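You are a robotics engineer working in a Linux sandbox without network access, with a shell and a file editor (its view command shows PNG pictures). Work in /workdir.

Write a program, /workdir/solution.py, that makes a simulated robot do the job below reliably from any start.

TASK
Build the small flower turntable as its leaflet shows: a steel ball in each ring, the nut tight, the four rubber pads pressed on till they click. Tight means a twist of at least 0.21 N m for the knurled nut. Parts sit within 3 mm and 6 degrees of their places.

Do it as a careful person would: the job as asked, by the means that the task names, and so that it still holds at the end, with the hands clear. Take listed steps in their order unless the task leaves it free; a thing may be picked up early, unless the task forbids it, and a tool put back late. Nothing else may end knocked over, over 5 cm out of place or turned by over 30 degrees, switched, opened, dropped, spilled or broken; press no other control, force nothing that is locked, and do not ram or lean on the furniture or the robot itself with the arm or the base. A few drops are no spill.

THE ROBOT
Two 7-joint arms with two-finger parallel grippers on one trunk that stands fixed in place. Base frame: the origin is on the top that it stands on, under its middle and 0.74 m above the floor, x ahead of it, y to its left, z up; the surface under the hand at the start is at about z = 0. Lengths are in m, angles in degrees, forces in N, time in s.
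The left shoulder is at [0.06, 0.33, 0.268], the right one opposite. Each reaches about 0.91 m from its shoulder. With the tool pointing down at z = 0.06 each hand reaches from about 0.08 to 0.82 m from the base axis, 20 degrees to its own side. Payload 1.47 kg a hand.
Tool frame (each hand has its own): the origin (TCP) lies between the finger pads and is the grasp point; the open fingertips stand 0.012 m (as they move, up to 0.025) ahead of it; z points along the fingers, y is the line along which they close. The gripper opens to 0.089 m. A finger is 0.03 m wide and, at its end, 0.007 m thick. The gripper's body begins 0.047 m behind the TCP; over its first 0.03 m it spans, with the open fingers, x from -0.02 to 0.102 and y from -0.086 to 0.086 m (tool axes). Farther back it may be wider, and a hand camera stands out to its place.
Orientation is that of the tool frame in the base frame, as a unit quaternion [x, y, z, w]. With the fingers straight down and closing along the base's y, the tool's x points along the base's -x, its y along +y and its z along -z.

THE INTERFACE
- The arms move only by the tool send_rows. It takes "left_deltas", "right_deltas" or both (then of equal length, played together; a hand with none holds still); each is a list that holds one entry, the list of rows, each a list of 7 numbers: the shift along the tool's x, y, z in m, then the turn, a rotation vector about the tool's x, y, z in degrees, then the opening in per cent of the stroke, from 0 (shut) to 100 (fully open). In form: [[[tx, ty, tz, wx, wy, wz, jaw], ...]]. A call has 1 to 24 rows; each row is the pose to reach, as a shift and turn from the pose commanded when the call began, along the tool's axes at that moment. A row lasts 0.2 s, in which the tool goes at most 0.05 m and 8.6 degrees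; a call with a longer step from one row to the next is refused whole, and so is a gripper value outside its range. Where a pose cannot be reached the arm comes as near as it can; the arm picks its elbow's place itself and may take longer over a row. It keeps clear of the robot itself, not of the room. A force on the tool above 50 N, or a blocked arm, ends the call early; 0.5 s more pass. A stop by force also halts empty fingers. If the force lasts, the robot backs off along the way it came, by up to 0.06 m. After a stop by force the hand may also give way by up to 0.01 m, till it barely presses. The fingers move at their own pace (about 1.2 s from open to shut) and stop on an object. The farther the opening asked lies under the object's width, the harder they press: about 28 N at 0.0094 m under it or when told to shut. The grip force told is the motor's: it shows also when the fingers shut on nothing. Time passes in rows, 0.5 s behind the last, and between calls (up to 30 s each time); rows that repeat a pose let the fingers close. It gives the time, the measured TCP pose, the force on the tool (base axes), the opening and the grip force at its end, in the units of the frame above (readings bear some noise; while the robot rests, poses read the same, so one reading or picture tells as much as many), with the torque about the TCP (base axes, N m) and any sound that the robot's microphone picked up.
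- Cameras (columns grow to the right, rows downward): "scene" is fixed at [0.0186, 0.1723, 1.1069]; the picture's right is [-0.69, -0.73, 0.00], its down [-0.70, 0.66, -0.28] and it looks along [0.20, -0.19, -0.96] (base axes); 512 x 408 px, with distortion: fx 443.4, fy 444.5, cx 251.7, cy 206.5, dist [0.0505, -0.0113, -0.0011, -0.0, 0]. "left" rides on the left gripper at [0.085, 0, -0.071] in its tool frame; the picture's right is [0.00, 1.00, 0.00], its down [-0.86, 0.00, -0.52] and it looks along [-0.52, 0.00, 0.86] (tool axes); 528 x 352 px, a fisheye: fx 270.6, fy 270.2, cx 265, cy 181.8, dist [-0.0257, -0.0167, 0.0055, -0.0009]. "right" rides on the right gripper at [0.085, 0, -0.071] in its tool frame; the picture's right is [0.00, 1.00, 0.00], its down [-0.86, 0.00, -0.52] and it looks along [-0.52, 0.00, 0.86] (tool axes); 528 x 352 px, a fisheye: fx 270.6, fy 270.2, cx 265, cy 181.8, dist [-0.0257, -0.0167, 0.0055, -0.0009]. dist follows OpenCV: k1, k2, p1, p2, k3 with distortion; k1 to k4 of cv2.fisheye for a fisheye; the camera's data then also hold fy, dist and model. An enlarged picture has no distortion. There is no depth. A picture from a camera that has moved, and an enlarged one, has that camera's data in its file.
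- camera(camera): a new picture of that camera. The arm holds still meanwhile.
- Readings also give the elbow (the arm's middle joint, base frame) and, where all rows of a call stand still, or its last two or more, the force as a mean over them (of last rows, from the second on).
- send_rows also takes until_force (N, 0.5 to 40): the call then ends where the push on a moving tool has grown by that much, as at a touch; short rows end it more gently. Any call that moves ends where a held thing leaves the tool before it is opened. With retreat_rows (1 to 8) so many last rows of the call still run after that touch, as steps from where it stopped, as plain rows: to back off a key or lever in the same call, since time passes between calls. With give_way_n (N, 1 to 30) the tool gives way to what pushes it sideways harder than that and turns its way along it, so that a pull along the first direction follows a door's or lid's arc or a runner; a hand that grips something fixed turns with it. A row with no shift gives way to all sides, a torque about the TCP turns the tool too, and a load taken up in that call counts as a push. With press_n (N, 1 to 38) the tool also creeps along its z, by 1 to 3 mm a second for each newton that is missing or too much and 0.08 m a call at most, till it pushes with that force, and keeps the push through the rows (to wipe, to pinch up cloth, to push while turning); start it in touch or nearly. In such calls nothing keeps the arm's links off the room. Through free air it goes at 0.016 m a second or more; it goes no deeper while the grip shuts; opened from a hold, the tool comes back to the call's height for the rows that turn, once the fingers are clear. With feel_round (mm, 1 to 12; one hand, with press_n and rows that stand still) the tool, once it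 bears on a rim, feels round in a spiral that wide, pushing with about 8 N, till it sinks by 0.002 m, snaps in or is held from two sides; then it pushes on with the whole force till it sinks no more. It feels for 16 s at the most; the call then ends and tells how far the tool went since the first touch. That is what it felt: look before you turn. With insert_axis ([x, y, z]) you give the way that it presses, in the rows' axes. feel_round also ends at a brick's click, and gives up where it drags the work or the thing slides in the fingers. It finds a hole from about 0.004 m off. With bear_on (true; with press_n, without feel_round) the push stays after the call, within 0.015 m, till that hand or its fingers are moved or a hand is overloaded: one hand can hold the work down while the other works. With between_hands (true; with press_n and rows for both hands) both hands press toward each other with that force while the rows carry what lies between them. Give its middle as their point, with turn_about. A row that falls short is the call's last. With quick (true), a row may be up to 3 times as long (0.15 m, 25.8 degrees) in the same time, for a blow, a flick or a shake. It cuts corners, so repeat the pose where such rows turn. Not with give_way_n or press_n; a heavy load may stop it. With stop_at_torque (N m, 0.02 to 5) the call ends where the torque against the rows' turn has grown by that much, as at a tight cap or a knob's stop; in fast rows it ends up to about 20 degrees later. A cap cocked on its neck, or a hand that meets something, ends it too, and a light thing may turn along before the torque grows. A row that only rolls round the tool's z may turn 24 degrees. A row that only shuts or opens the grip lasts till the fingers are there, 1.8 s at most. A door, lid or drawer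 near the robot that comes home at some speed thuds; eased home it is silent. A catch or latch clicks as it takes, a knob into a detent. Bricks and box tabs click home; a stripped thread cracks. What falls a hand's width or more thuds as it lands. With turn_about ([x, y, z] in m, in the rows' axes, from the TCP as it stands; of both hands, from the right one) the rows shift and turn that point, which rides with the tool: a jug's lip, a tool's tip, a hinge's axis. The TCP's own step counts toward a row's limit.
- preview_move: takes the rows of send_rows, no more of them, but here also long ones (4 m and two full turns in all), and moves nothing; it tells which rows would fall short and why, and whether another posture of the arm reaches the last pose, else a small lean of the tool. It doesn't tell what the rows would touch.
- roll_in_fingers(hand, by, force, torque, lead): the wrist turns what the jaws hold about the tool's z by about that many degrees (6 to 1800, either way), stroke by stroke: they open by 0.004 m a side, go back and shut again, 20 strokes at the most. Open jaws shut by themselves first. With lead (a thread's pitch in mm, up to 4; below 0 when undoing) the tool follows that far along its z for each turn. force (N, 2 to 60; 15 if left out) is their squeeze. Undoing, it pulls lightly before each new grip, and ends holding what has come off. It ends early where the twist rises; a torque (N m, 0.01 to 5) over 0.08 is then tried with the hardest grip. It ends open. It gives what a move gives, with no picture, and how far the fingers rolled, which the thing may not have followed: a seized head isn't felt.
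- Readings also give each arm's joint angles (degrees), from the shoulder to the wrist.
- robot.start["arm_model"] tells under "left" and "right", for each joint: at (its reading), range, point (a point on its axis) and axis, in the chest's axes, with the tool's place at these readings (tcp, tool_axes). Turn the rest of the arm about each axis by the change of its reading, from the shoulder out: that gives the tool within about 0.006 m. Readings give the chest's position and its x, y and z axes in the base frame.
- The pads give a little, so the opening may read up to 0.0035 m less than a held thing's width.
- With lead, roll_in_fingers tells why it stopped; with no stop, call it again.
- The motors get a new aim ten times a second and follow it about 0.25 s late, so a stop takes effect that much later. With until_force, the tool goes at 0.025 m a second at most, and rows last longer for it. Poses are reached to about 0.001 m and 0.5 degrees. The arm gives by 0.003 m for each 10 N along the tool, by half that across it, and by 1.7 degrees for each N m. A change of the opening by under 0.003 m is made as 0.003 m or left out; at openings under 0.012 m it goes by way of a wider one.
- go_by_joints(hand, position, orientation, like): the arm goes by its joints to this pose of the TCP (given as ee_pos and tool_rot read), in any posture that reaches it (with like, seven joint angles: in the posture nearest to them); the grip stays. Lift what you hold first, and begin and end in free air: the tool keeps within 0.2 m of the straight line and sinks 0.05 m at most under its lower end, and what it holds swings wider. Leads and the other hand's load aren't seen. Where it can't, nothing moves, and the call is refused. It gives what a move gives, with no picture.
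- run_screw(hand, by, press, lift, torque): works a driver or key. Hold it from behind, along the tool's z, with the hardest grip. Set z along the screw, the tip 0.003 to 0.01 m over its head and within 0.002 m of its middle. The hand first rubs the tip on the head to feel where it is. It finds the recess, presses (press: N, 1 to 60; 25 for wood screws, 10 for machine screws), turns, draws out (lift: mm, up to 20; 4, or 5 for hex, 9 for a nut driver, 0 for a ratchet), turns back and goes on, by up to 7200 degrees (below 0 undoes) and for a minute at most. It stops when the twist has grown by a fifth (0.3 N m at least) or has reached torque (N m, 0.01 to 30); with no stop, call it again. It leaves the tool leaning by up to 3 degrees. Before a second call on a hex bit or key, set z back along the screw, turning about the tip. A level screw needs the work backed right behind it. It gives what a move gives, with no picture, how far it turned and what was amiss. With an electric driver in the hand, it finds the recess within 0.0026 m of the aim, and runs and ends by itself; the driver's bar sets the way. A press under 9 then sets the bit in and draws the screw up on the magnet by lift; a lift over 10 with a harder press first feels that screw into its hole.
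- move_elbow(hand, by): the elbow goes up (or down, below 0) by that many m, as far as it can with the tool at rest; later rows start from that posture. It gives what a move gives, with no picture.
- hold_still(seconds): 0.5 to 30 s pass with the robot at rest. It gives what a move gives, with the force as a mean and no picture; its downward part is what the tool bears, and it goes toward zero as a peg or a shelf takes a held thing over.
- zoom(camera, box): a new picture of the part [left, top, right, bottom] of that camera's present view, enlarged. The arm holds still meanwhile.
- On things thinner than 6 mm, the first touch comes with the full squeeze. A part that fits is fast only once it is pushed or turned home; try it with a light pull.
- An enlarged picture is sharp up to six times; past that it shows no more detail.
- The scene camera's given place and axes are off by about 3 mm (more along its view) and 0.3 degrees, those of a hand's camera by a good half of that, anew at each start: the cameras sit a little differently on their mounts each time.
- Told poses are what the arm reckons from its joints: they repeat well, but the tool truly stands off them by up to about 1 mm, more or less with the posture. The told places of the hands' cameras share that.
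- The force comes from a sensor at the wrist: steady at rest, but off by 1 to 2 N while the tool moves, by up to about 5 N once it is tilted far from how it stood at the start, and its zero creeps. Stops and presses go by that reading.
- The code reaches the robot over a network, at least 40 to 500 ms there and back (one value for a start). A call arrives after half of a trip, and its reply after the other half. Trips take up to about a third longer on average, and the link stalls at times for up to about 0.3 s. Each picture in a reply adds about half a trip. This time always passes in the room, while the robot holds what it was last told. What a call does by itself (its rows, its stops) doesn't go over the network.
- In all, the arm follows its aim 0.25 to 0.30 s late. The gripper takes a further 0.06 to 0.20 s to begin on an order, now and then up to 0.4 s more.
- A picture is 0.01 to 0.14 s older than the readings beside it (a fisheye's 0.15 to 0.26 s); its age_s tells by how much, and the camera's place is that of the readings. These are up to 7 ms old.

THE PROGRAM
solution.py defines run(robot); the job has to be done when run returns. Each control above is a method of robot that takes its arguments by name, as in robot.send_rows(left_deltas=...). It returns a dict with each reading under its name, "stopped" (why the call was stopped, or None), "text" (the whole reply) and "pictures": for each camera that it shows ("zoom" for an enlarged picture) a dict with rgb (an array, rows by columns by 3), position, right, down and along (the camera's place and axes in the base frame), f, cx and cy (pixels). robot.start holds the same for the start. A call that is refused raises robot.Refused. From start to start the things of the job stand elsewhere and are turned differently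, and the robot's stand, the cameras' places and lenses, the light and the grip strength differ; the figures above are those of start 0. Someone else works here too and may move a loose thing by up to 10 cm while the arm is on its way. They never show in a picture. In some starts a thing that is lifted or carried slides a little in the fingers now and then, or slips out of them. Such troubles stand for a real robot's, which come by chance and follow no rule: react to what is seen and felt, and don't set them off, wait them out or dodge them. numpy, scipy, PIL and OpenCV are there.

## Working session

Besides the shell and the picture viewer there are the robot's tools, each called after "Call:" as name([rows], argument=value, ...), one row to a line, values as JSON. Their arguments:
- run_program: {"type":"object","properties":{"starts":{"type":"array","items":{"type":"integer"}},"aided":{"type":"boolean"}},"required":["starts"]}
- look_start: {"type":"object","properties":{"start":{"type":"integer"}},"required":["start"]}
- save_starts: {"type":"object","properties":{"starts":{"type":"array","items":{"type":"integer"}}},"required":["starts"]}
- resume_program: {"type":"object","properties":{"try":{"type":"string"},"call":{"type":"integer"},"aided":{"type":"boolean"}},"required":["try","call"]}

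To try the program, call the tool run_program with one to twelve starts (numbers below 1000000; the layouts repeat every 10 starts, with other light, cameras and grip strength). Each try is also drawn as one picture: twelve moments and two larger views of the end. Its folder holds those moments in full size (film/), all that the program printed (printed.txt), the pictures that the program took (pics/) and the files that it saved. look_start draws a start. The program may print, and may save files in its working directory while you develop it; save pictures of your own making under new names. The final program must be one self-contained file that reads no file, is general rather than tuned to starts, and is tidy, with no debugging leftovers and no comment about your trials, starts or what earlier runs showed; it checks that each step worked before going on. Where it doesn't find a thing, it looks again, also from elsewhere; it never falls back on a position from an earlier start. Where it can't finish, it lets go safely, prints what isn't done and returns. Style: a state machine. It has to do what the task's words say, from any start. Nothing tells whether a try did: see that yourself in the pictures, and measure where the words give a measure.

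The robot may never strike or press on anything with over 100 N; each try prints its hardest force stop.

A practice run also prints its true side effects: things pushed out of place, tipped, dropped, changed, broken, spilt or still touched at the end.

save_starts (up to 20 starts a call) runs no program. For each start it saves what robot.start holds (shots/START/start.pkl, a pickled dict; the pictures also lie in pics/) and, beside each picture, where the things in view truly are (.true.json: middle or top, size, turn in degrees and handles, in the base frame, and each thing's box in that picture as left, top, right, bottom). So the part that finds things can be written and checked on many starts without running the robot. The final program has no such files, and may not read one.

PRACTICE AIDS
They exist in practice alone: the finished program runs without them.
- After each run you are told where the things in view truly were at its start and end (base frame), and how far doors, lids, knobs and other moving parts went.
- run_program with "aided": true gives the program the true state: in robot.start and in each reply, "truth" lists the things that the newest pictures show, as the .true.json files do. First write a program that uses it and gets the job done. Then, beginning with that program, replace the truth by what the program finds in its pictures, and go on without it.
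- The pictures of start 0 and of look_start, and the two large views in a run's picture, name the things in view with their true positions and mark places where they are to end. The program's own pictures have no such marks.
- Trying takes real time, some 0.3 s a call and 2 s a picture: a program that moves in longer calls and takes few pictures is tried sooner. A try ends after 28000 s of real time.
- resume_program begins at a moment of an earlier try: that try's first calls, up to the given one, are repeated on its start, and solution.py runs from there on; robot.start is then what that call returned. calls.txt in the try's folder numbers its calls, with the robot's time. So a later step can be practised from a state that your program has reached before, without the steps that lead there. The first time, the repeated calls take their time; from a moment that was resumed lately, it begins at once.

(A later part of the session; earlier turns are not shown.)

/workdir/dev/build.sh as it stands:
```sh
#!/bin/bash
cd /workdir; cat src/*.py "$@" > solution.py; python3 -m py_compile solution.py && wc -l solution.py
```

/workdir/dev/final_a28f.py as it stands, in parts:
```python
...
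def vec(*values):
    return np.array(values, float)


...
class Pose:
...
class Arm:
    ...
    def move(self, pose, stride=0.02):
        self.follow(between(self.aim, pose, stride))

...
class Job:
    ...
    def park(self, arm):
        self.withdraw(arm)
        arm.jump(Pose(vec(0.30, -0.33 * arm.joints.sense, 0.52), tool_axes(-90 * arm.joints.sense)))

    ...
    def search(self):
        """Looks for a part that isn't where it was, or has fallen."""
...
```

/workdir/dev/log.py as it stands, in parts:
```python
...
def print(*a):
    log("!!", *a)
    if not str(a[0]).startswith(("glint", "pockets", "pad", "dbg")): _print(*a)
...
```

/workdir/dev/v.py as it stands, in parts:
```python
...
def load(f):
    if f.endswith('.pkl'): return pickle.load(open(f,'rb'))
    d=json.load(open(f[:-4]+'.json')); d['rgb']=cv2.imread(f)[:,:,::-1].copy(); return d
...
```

View /workdir/shots/85/pics/000_right.png

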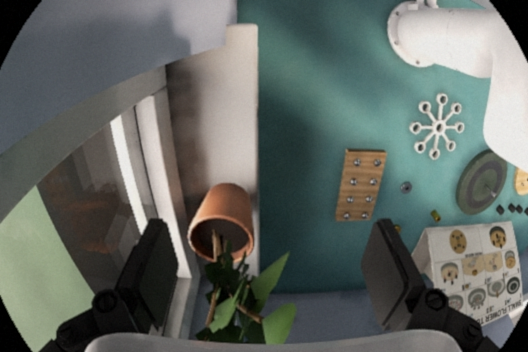

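```bash
cd /workdir; sed -n 1,24p runs/051_start72/log.txt | cut -c1-200; echo; sed -n 1,14p runs/051_start70/log.txt | cut -c1-200; python3 - <<'E'
import pickle,glob
rows=[]
for f in glob.glob('shots/*/start.pkl'):
    d=pickle.load(open(f,'rb')); s=int(f.split('/')[1])
    rows.append((s%10,s,d['right_ee_pos'],d['right_joint angles'],d['left_ee_pos']))
for r in sorted(rows): 
    if abs(r[2][1])>0.42 or abs(r[4][1])>0.42: print(r)
print(len(rows))
E
```

```text
== survey bush t=0.0
     0.8 r send_ n=1  p=[ 178.5 -599.   368. ] gap=88.8 F=[0.3, -0.2, 0.1] sw=-81 q4,7=[125, 110] out=0.281  
     2.2 r send_ n=4  p=[ 148.9 -599.   420.4] gap=88.8 F=[0.1, 0.0, -0.2] sw=-78 q4,7=[116, 106] out=0.282  
     3.7 r send_ n=4  p=[ 178.7 -499.4  419.3] gap=88.8 F=[-0.3, -0.3, -0.1] sw=-82 q4,7=[123, 114] out=0.228  
     5.3 r send_ n=5  p=[ 279.7 -399.7  420.3] gap=88.8 F=[0.0, -0.1, -0.4] sw=-96 q4,7=[119, 130] out=0.217  
     6.2 r send_ n=1  p=[ 279.3 -400.2  420.1] gap=88.8 F=[-0.2, 0.0, 0.0] sw=-96 q4,7=[119, 130] out=0.217  
    11.4 r go_by n=0  p=[ 299.9 -330.2  519.7] gap=88.8 F=[0.2, 0.0, -0.1] sw=-20 q4,7=[95, -96] out=0.399  
    12.3 l send_ n=1  p=[462.5  -5.2 328.7] gap=88.8 F=[-0.1, 0.1, 0.0] sw=21 q4,7=[89, -139] out=0.374  
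    13.7 l send_ n=3  p=[462.3  -5.4 419.5] gap=88.8 F=[0.0, -0.2, -0.3] sw=21 q4,7=[68, -138] out=0.360  
    15.5 l go_by n=0  p=[299.8 329.8 520.2] gap=88.8 F=[0.1, 0.4, -0.3] sw=-21 q4,7=[95, -96] out=0.398  
    17.1 r go_by n=0  p=[320.2 -67.9 353.1] gap=88.8 F=[0.1, -0.3, 0.2] sw=-22 q4,7=[124, -66] out=0.420  
    18.6 r go_by n=0  p=[ 319.6 -242.1  355.6] gap=88.8 F=[0.4, -0.3, 0.2] sw=-20 q4,7=[132, -90] out=0.396  
    20.8 r go_by n=0  p=[ 320.6 -393.5  357.7] gap=88.8 F=[-0.2, 0.1, -0.1] sw=-23 q4,7=[129, -111] out=0.381  
    23.2 r go_by n=0  p=[ 300.4 -330.5  520.3] gap=88.8 F=[-0.1, -0.3, -0.1] sw=-27 q4,7=[95, -99] out=0.389  
    24.8 l go_by n=0  p=[319.8  67.8 353. ] gap=88.8 F=[0.3, -0.1, 0.0] sw=-22 q4,7=[124, -66] out=0.419  
    26.4 l go_by n=0  p=[319.9 241.6 355. ] gap=88.8 F=[0.1, 0.3, -0.1] sw=-20 q4,7=[132, -90] out=0.395  
    28.0 l go_by n=0  p=[320.1 394.5 357.9] gap=88.8 F=[0.1, 0.1, -0.2] sw=-23 q4,7=[129, -112] out=0.381  
    29.7 l go_by n=0  p=[300.1 329.5 520.4] gap=88.8 F=[-0.6, 0.0, 0.0] sw=-28 q4,7=[95, -98] out=0.387  
     cage [ 300. -252.    0.] 2
     disc [300. 228.   0.] 75
     ball block [ 330. -435.    0.] 50
     nut [ 483.  -304.5    0. ] 0
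     bush [ 478.5 -139.5    0. ] 0
     pad [460.5  22.5   0. ] 0

== survey bush t=0.0
     0.8 r send_ n=1  p=[ 342.7 -189.2  348.3] gap=88.8 F=[0.0, 0.0, 0.0] sw=18 q4,7=[126, -156] out=0.471  
     2.3 r go_by n=0  p=[343.  -89.1 419.7] gap=88.8 F=[0.0, -0.1, -0.1] sw=18 q4,7=[103, -143] out=0.444  
     3.6 r go_by n=0  p=[342.9 -89.  419.9] gap=88.8 F=[-0.3, -0.1, -0.2] sw=-21 q4,7=[103, -149] out=0.417  
     5.7 r go_by n=0  p=[ 300.1 -330.2  520.1] gap=88.8 F=[-0.1, 0.0, -0.1] sw=-21 q4,7=[95, -96] out=0.397  
     6.5 l send_ n=1  p=[419.3 195.9 292.7] gap=88.8 F=[-0.1, -0.2, 0.1] sw=54 q4,7=[125, -155] out=0.477  
     8.0 l go_by n=0  p=[419.6 135.7 419.6] gap=88.8 F=[-0.1, 0.2, 0.0] sw=52 q4,7=[97, -150] out=0.446  
     9.7 l go_by n=0  p=[419.2 136.2 419.8] gap=88.8 F=[0.2, 0.4, 0.3] sw=-21 q4,7=[97, -156] out=0.416  
    11.7 l go_by n=0  p=[299.9 330.6 519.9] gap=88.8 F=[0.2, 0.3, 0.1] sw=-22 q4,7=[95, -97] out=0.397  
    13.3 r go_by n=0  p=[320.1 -68.1 352.7] gap=88.8 F=[-0.3, 0.2, 0.3] sw=-21 q4,7=[124, -66] out=0.421  
    15.0 r go_by n=0  p=[ 320.2 -241.9  355.7] gap=88.8 F=[0.0, 0.0, -0.2] sw=-20 q4,7=[131, -90] out=0.396  
    16.7 r go_by n=0  p=[ 319.9 -395.2  357.8] gap=88.8 F=[0.0, 0.2, -0.1] sw=-23 q4,7=[129, -112] out=0.381  
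    18.4 r go_by n=0  p=[ 300.2 -330.2  520. ] gap=88.8 F=[0.2, -0.1, 0.0] sw=-28 q4,7=[95, -98] out=0.388  
    20.0 l go_by n=0  p=[319.9  67.9 352.7] gap=88.8 F=[-0.1, 0.2, 0.2] sw=-22 q4,7=[124, -65] out=0.420  
(2, 2, [0.3973, -0.4213, 0.2965], [-61.3, -32.8, 36.2, 129.2, 19.1, 79.0, 146.5], [0.4624, -0.0042, 0.29])
(2, 72, [0.1785, -0.599, 0.3679], [-75.1, -35.2, 6.0, 125.0, 3.4, 90.0, 109.8], [0.4625, -0.0053, 0.3288])
(4, 4, [0.1695, -0.6027, 0.4131], [-61.0, -32.7, -4.5, 115.9, -2.5, 96.7, 114.8], [0.4602, -0.045, 0.2244])
(4, 14, [0.1694, -0.603, 0.4272], [-57.1, -31.9, -6.9, 112.7, -3.7, 98.9, 116.4], [0.3902, -0.0337, 0.308])
(4, 44, [0.1688, -0.6025, 0.364], [-74.2, -35.3, 4.0, 125.9, 2.3, 89.3, 109.0], [0.4594, -0.0581, 0.2444])
(5, 15, [0.4325, -0.4615, 0.2678], [-71.1, -23.1, 44.7, 126.0, 17.0, 71.6, 145.7], [0.4622, 0.0289, 0.2768])
(5, 85, [0.1823, -0.5968, 0.3747], [-90.2, -36.7, 16.1, 123.6, 9.6, 92.1, 103.1], [0.4631, 0.0088, 0.3441])
(6, 6, [0.4072, -0.4843, 0.2969], [-66.4, -24.3, 35.4, 124.5, 14.2, 76.2, 143.0], [0.458, -0.0632, 0.2236])
(6, 16, [0.4486, -0.4574, 0.2506], [-72.8, -19.7, 49.0, 125.8, 15.9, 68.2, 148.4], [0.463, -0.0221, 0.2695])
(7, 17, [0.5031, -0.4388, 0.2444], [-17.7, -3.2, 3.8, 117.8, 0.3, 65.2, 166.1], [0.4625, -0.0207, 0.2783])
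23
```

```bash
cd /workdir; cat > solution.py <<'E'
def run(robot):
    for t in robot.camera(camera="right").get("truth", []):
        if "bay" in str(t):
            print(t)
E
```

```text
(no output)
```

Call:
resume_program(try="056_start85", call=9, aided=true)

```text
start 85: the program ran to its end; ended at 15 s after 1 calls; force stops 0; side effects: none; picture: runs/058_start85/film.png
truly, at the start (base frame, m): green spindle base middle [0.367, -0.041, 0.035], turned -81.0 degrees; brass bush middle [0.458, -0.18, 0.015], turned -90.0 degrees; ball cage middle [0.237, -0.248, 0.005], turned -84.0 degrees; steel ball middle [0.315, -0.386, 0.019], turned -90.0 degrees; steel ball middle [0.357, -0.386, 0.019], turned -90.0 degrees; steel ball middle [0.399, -0.385, 0.019], turned -90.0 degrees; steel ball middle [0.441, -0.385, 0.019], turned -90.0 degrees; steel ball middle [0.315, -0.428, 0.019], turned -90.0 degrees; steel ball middle [0.357, -0.428, 0.019], turned -90.0 degrees; steel ball middle [0.399, -0.427, 0.019], turned -90.0 degrees; steel ball middle [0.441, -0.427, 0.019], turned -90.0 degrees; plywood disc middle [0.314, 0.212, 0.012], turned -83.0 degrees; thick washer middle [0.381, -0.292, 0.004], turned -98.0 degrees; knurled nut middle [0.501, -0.287, 0.006], turned -99.0 degrees; rubber pad middle [0.459, 0.106, 0.013], turned -95.0 degrees; rubber pad middle [0.457, 0.177, 0.013], turned -77.0 degrees
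truly, at the end (base frame, m): green spindle base middle [0.367, -0.041, 0.035], turned -81.0 degrees; brass bush middle [0.458, -0.18, 0.015], turned -90.0 degrees; ball cage middle [0.237, -0.248, 0.005], turned -84.0 degrees; steel ball middle [0.315, -0.386, 0.019], turned -90.0 degrees; steel ball middle [0.357, -0.386, 0.019], turned -90.0 degrees; steel ball middle [0.399, -0.385, 0.019], turned -90.0 degrees; steel ball middle [0.441, -0.385, 0.019], turned -90.0 degrees; steel ball middle [0.315, -0.428, 0.019], turned -90.0 degrees; steel ball middle [0.357, -0.428, 0.019], turned -90.0 degrees; steel ball middle [0.399, -0.427, 0.019], turned -90.0 degrees; steel ball middle [0.441, -0.427, 0.019], turned -90.0 degrees; plywood disc middle [0.314, 0.212, 0.012], turned -83.0 degrees; thick washer middle [0.381, -0.292, 0.004], turned -98.0 degrees; knurled nut middle [0.501, -0.287, 0.006], turned -99.0 degrees; rubber pad middle [0.459, 0.106, 0.013], turned -95.0 degrees; rubber pad middle [0.457, 0.177, 0.013], turned -77.0 degrees
```

View /workdir/runs/058_start85/film.png

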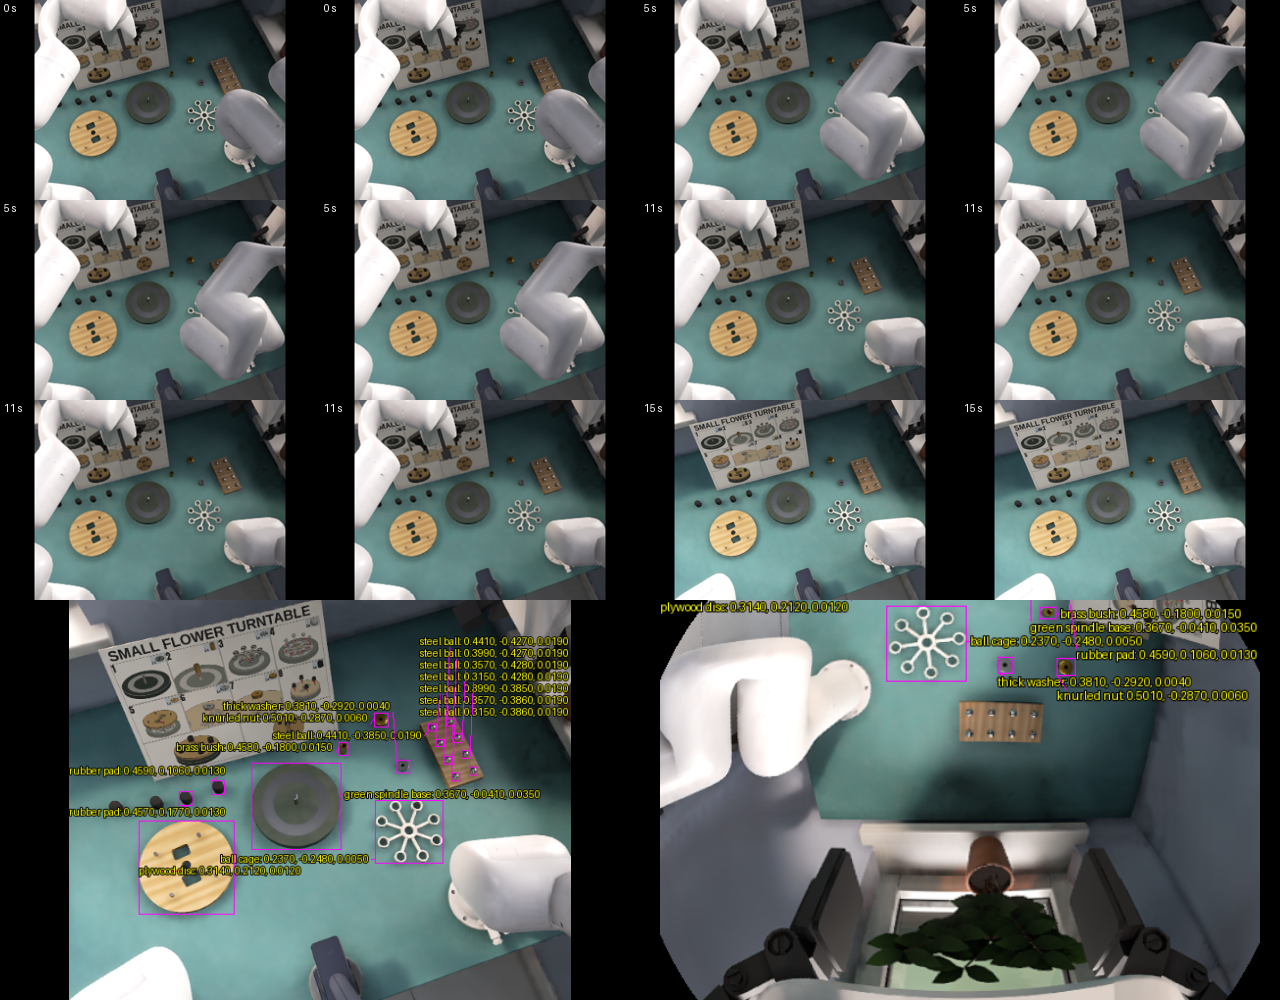

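```bash
cd /workdir; ls runs/056_start85/pics | grep -v json | head -20; ls runs/056_start85/film | head -20; ls runs/056_start85/pics | grep -c png; ls runs/056_start85 | head
```

```text
000_left.png
000_right.png
000_scene.png
014_right.png
016_right.png
018_right.png
022_left.png
024_left.png
026_left.png
032_zoom.png
041_zoom.png
045_zoom.png
048_zoom.png
055_zoom.png
064_zoom.png
067_zoom.png
071_zoom.png
073_zoom.png
076_zoom.png
081_zoom.png
00_0s.png
01_23s.png
02_86s.png
03_113s.png
04_145s.png
05_183s.png
06_257s.png
07_320s.png
08_403s.png
09_498s.png
10_786s.png
11_919s.png
81
calls.txt
film
film.png
pics
printed.txt
solution.py
```

```bash
cd /workdir; cp dev/final_a28f.py solution.py; python3 - <<'E'
import cv2, numpy as np
a=cv2.imread('runs/058_start85/film.png')[800:1000,840:1120]
b=cv2.imread('runs/056_start85/film.png')[800:1000,840:1120]
g=lambda x: cv2.resize((255*(x/255.)**0.6).astype('u1'),None,fx=2.3,fy=2.3,interpolation=cv2.INTER_CUBIC)
cv2.imwrite('/tmp/cmp.png',np.hstack([g(a),g(b)]))
E
ls runs/058_start85/pics
```

```text
013_right.json
013_right.png
```

View /tmp/cmp.png

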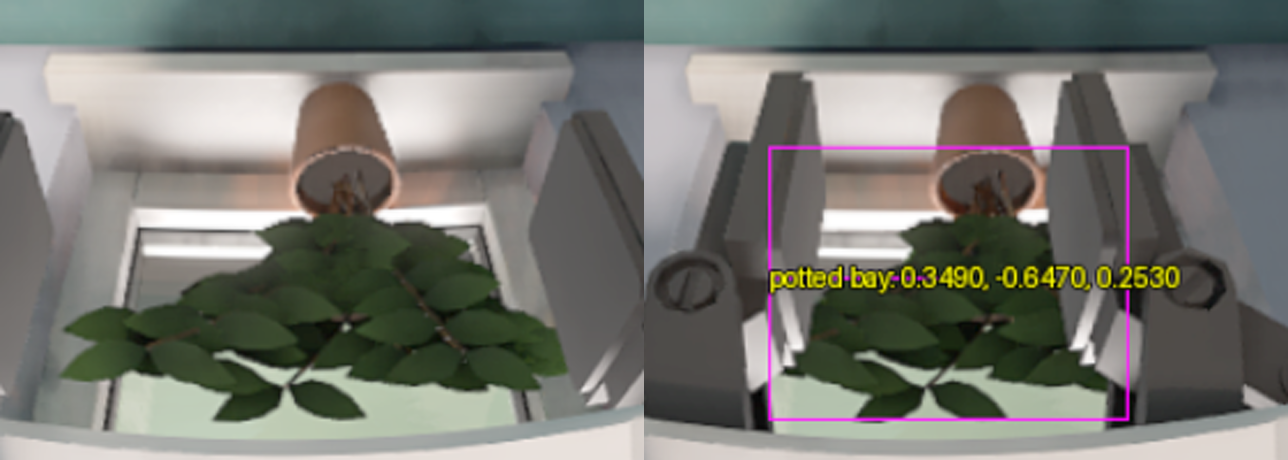

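```bash
cd /workdir; cat > /tmp/stub.py <<'E'

def run(robot):
    robot.start['pictures'] = {k: robot.camera(camera=k)['pictures'][k] for k in ('left', 'right')}
    job = Job(robot)
    arm = job.arms[0]
    x, y, h = arm.pose.p
    def rep(tag):
        r = robot.hold_still(seconds=0.5); print(tag, r['right_ee_pos'], r['right_ft_force'])
    arm.move(Pose(vec(x - 0.03, y, 0.42), arm.pose.R)); rep('a'); robot.camera(camera='right')
    arm.move(Pose(vec(x - 0.03, y, 0.50), arm.pose.R)); rep('b'); robot.camera(camera='right')
    arm.move(Pose(vec(x, -0.5, 0.50), arm.pose.R)); rep('c'); robot.camera(camera='right')
    arm.move(Pose(vec(0.28, -0.4, 0.50), arm.pose.R)); rep('d'); robot.camera(camera='right')
    job.park(arm)
    robot.camera(camera='right')
E
dev/build.sh /tmp/stub.py; grep -n -E "p=\[ *[0-9.]+ +-4[0-9][0-9]" runs/051_start70/log.txt | cut -c1-150 | head -20; grep '!!' runs/051_start70/log.txt
```

```text
1915 solution.py
!! The turntable is built.
```

Call:
resume_program(try="056_start85", call=1)

```text
start 85: the program ran to its end; ended at 18 s after 16 calls; force stops 0; side effects: none; picture: runs/059_start85/film.png
truly, at the start (base frame, m): green spindle base middle [0.367, -0.041, 0.035], turned -81.0 degrees; brass bush middle [0.458, -0.18, 0.015], turned -90.0 degrees; ball cage middle [0.237, -0.248, 0.005], turned -84.0 degrees; steel ball middle [0.315, -0.386, 0.019], turned -90.0 degrees; steel ball middle [0.357, -0.386, 0.019], turned -90.0 degrees; steel ball middle [0.399, -0.385, 0.019], turned -90.0 degrees; steel ball middle [0.441, -0.385, 0.019], turned -90.0 degrees; steel ball middle [0.315, -0.428, 0.019], turned -90.0 degrees; steel ball middle [0.357, -0.428, 0.019], turned -90.0 degrees;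 steel ball middle [0.399, -0.427, 0.019], turned -90.0 degrees; steel ball middle [0.441, -0.427, 0.019], turned -90.0 degrees; plywood disc middle [0.314, 0.212, 0.012], turned -83.0 degrees; thick washer middle [0.381, -0.292, 0.004], turned -98.0 degrees; knurled nut middle [0.501, -0.287, 0.006], turned -99.0 degrees; rubber pad middle [0.459, 0.106, 0.013], turned -95.0 degrees; rubber pad middle [0.457, 0.177, 0.013], turned -77.0 degrees
truly, at the end (base frame, m): green spindle base middle [0.367, -0.041, 0.035], turned -81.0 degrees; brass bush middle [0.458, -0.18, 0.015], turned -90.0 degrees; ball cage middle [0.237, -0.248, 0.005], turned -84.0 degrees; steel ball middle [0.315, -0.386, 0.019], turned -90.0 degrees; steel ball middle [0.357, -0.386, 0.019], turned -90.0 degrees; steel ball middle [0.399, -0.385, 0.019], turned -90.0 degrees; steel ball middle [0.441, -0.385, 0.019], turned -90.0 degrees; steel ball middle [0.315, -0.428, 0.019], turned -90.0 degrees; steel ball middle [0.357, -0.428, 0.019], turned -90.0 degrees; steel ball middle [0.399, -0.427, 0.019], turned -90.0 degrees; steel ball middle [0.441, -0.427, 0.019], turned -90.0 degrees; plywood disc middle [0.314, 0.212, 0.012], turned -83.0 degrees; thick washer middle [0.381, -0.292, 0.004], turned -98.0 degrees; knurled nut middle [0.501, -0.287, 0.006], turned -99.0 degrees; rubber pad middle [0.459, 0.106, 0.013], turned -95.0 degrees; rubber pad middle [0.457, 0.177, 0.013], turned -77.0 degrees
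a [0.1521, -0.5964, 0.4201] [-0.1, -0.2, -0.3]
b [0.1528, -0.5967, 0.4992] [-0.1, -0.2, -0.3]
c [0.182, -0.5006, 0.4999] [0.1, -0.3, -0.2]
d [0.2798, -0.4001, 0.4999] [-0.1, -0.4, -0.2]
```

```bash
cd /workdir; cp dev/final_a28f.py solution.py; ls runs/059_start85/pics | grep png; python3 - <<'E'
import cv2, numpy as np, glob
fs=sorted(glob.glob('runs/059_start85/pics/*right.png'))
g=lambda x,s: cv2.resize((255*(x/255.)**0.6).astype('u1'),None,fx=s,fy=s,interpolation=cv2.INTER_CUBIC)
a=cv2.imread('runs/058_start85/pics/013_right.png'); b=cv2.imread(fs[-1])
top=np.hstack([g(a[180:352,150:414],2.4),g(b[180:352,150:414],2.4)])
low=np.hstack([g(cv2.imread(f),0.8) for f in fs[1:4]])
W=max(top.shape[1],low.shape[1]); pad=lambda x: np.pad(x,((0,0),(0,W-x.shape[1]),(0,0)))
cv2.imwrite('/tmp/cmp.png',np.vstack([pad(top),pad(low)]))
E
grep -n -E "^ +[0-9.]+ r " runs/051_start70/log.txt | python3 -c "
import sys,re
rows=[]
for l in sys.stdin:
    m=re.search(r'p=\[\s*(\S+)\s+(\S+)\s+(\S+?)\s*\].*out=(\S+)',l)
    rows.append((float(m[2]),float(m[4]),l[:140]))
for r in sorted(rows)[:4]: print(r[2])
for r in sorted(rows,key=lambda r:-r[1])[:6]: print(r[2])
"
```

```text
002_left.png
003_right.png
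006_right.png
010_right.png
013_right.png
017_right.png
020_right.png
12:    16.7 r go_by n=0  p=[ 319.9 -395.2  357.8] gap=88.8 F=[0.0, 0.2, -0.1] sw=-23 q4,7=[129, -112] out=0.381  

543:   732.2 r go_by n=0  p=[ 300.  -330.6  520.3] gap=42.0 F=[-0.1, -0.3, 0.2] sw=-20 q4,7=[95, -96] out=0.399  

13:    18.4 r go_by n=0  p=[ 300.2 -330.2  520. ] gap=88.8 F=[0.2, -0.1, 0.0] sw=-28 q4,7=[95, -98] out=0.388  

5:     5.7 r go_by n=0  p=[ 300.1 -330.2  520.1] gap=88.8 F=[-0.1, 0.0, -0.1] sw=-21 q4,7=[95, -96] out=0.397  

2:     0.8 r send_ n=1  p=[ 342.7 -189.2  348.3] gap=88.8 F=[0.0, 0.0, 0.0] sw=18 q4,7=[126, -156] out=0.471  

74:   120.9 r send_ n=5  p=[431.1   0.8  96.1] gap=31.6 F=[-0.1, -0.2, 0.0] sw=-98 q4,7=[117, -84] out=0.462  

77:   122.5 r send_ n=3  p=[428.6   4.7  56.6] gap=31.6 F=[-0.1, 0.1, 0.1] sw=-89 q4,7=[118, -81] out=0.454  

81:   130.2 r send_ n=2  p=[427.5   4.3  52.9] gap=18.0 F=[-0.1, 0.0, -0.5] sw=-87 q4,7=[118, -81] out=0.450  

79:   127.6 r send_ n=1  p=[427.9   3.6  37. ] gap=31.6 F=[0.1, -0.4, -0.1] sw=-84 q4,7=[118, -80] out=0.449  

80:   129.1 r send_ n=1  p=[428.5   4.   37.3] gap=18.0 F=[-0.1, -0.1, -0.1] sw=-84 q4,7=[118, -80] out=0.448  
```

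View /tmp/cmp.png

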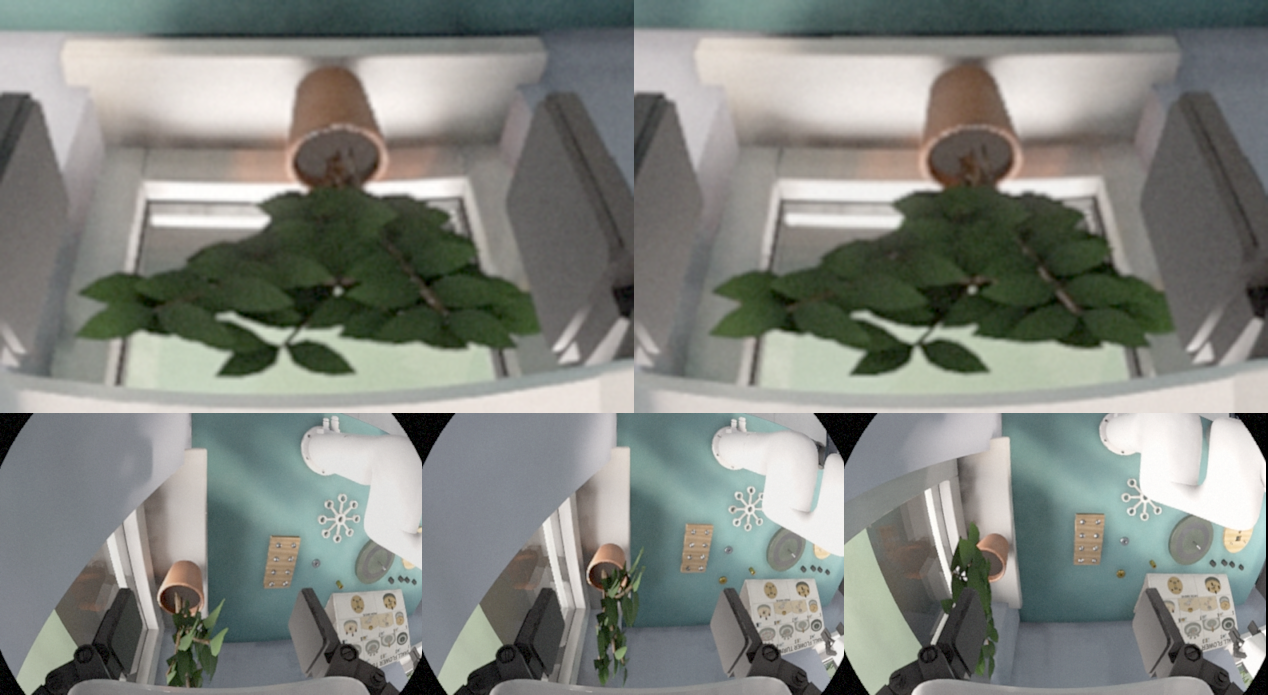

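```bash
cd /workdir; python3 - <<'E'
import cv2, numpy as np, glob
g=lambda x,s: cv2.resize((255*(x/255.)**0.6).astype('u1'),None,fx=s,fy=s,interpolation=cv2.INTER_CUBIC)
a=cv2.imread('shots/85/pics/000_right.png'); b=cv2.imread('runs/059_start85/pics/003_right.png')
c=(slice(170,352),slice(150,330))
cv2.imwrite('/tmp/cmp.png',np.hstack([g(a[c],2.4),g(b[c],2.4),g(cv2.absdiff(a,b)[c],2.4)]))
E
```

```text
(no output)
```

View /tmp/cmp.png

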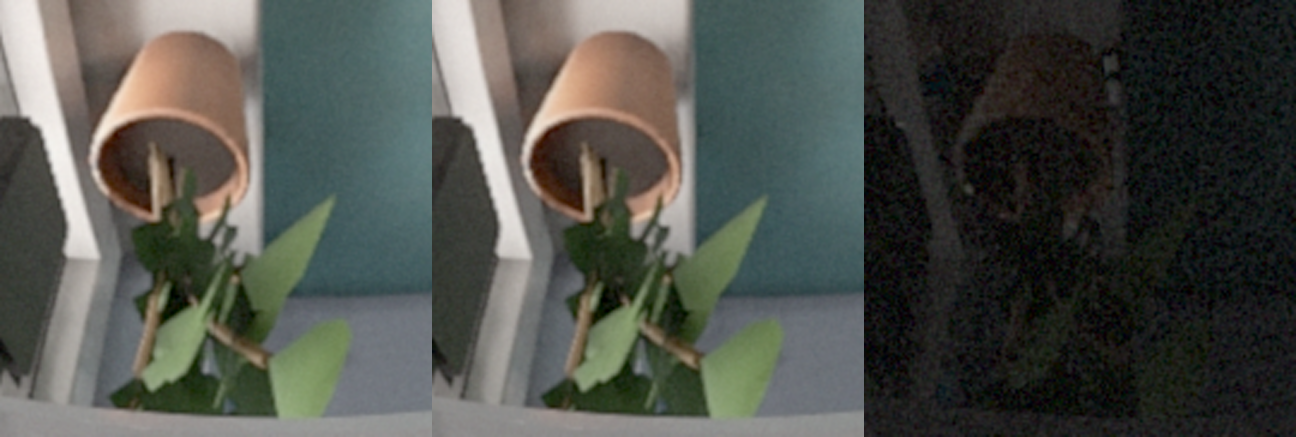

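```bash
cd /workdir; python3 - <<'E'
import cv2, numpy as np, json
from scipy.optimize import least_squares
def cam(f): return json.load(open(f))
def proj(c,P):
    d=np.array(P)-np.array(c['position']); v=np.array([d@np.array(c[k]) for k in('right','down','along')])
    r=np.hypot(*v[:2]); th=np.arctan2(r,v[2]); k=c['dist']; t=th*(1+k[0]*th**2+k[1]*th**4+k[2]*th**6+k[3]*th**8)
    return np.array([c['f']*t*v[0]/r+c['cx'],c['fy']*t*v[1]/r+c['cy']])
R='runs/059_start85/pics/'
c=cam(R+'006_right.json'); print(c.keys())
obs=[('006',(285,267.5)),('010',(277.5,167.5)),('013',(163.75,136))]
s=least_squares(lambda P: np.concatenate([proj(cam(R+n+'_right.json'),P)-uv for n,uv in obs]),[0.2,-0.6,0.35])
print(s.x,s.fun.round(1)); print('in the first picture',proj(cam(R+'003_right.json'),s.x))
E
```

```text
dict_keys(['position', 'right', 'down', 'along', 'f', 'cx', 'cy', 'fy', 'dist', 'model', 'age_s'])
[ 0.16804241 -0.58346707  0.39638526] [  4.1 -11.4   4.6   9.  -12.1   6.5]
in the first picture [305.44888023 294.34380201]
```

```bash
cd /workdir; dev/build.sh; md5sum solution.py dev/final_a28f.py
```

```text
1901 solution.py
a28fab2b4fc8cac7f2ed98a84eb7daa4  solution.py
a28fab2b4fc8cac7f2ed98a84eb7daa4  dev/final_a28f.py
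```

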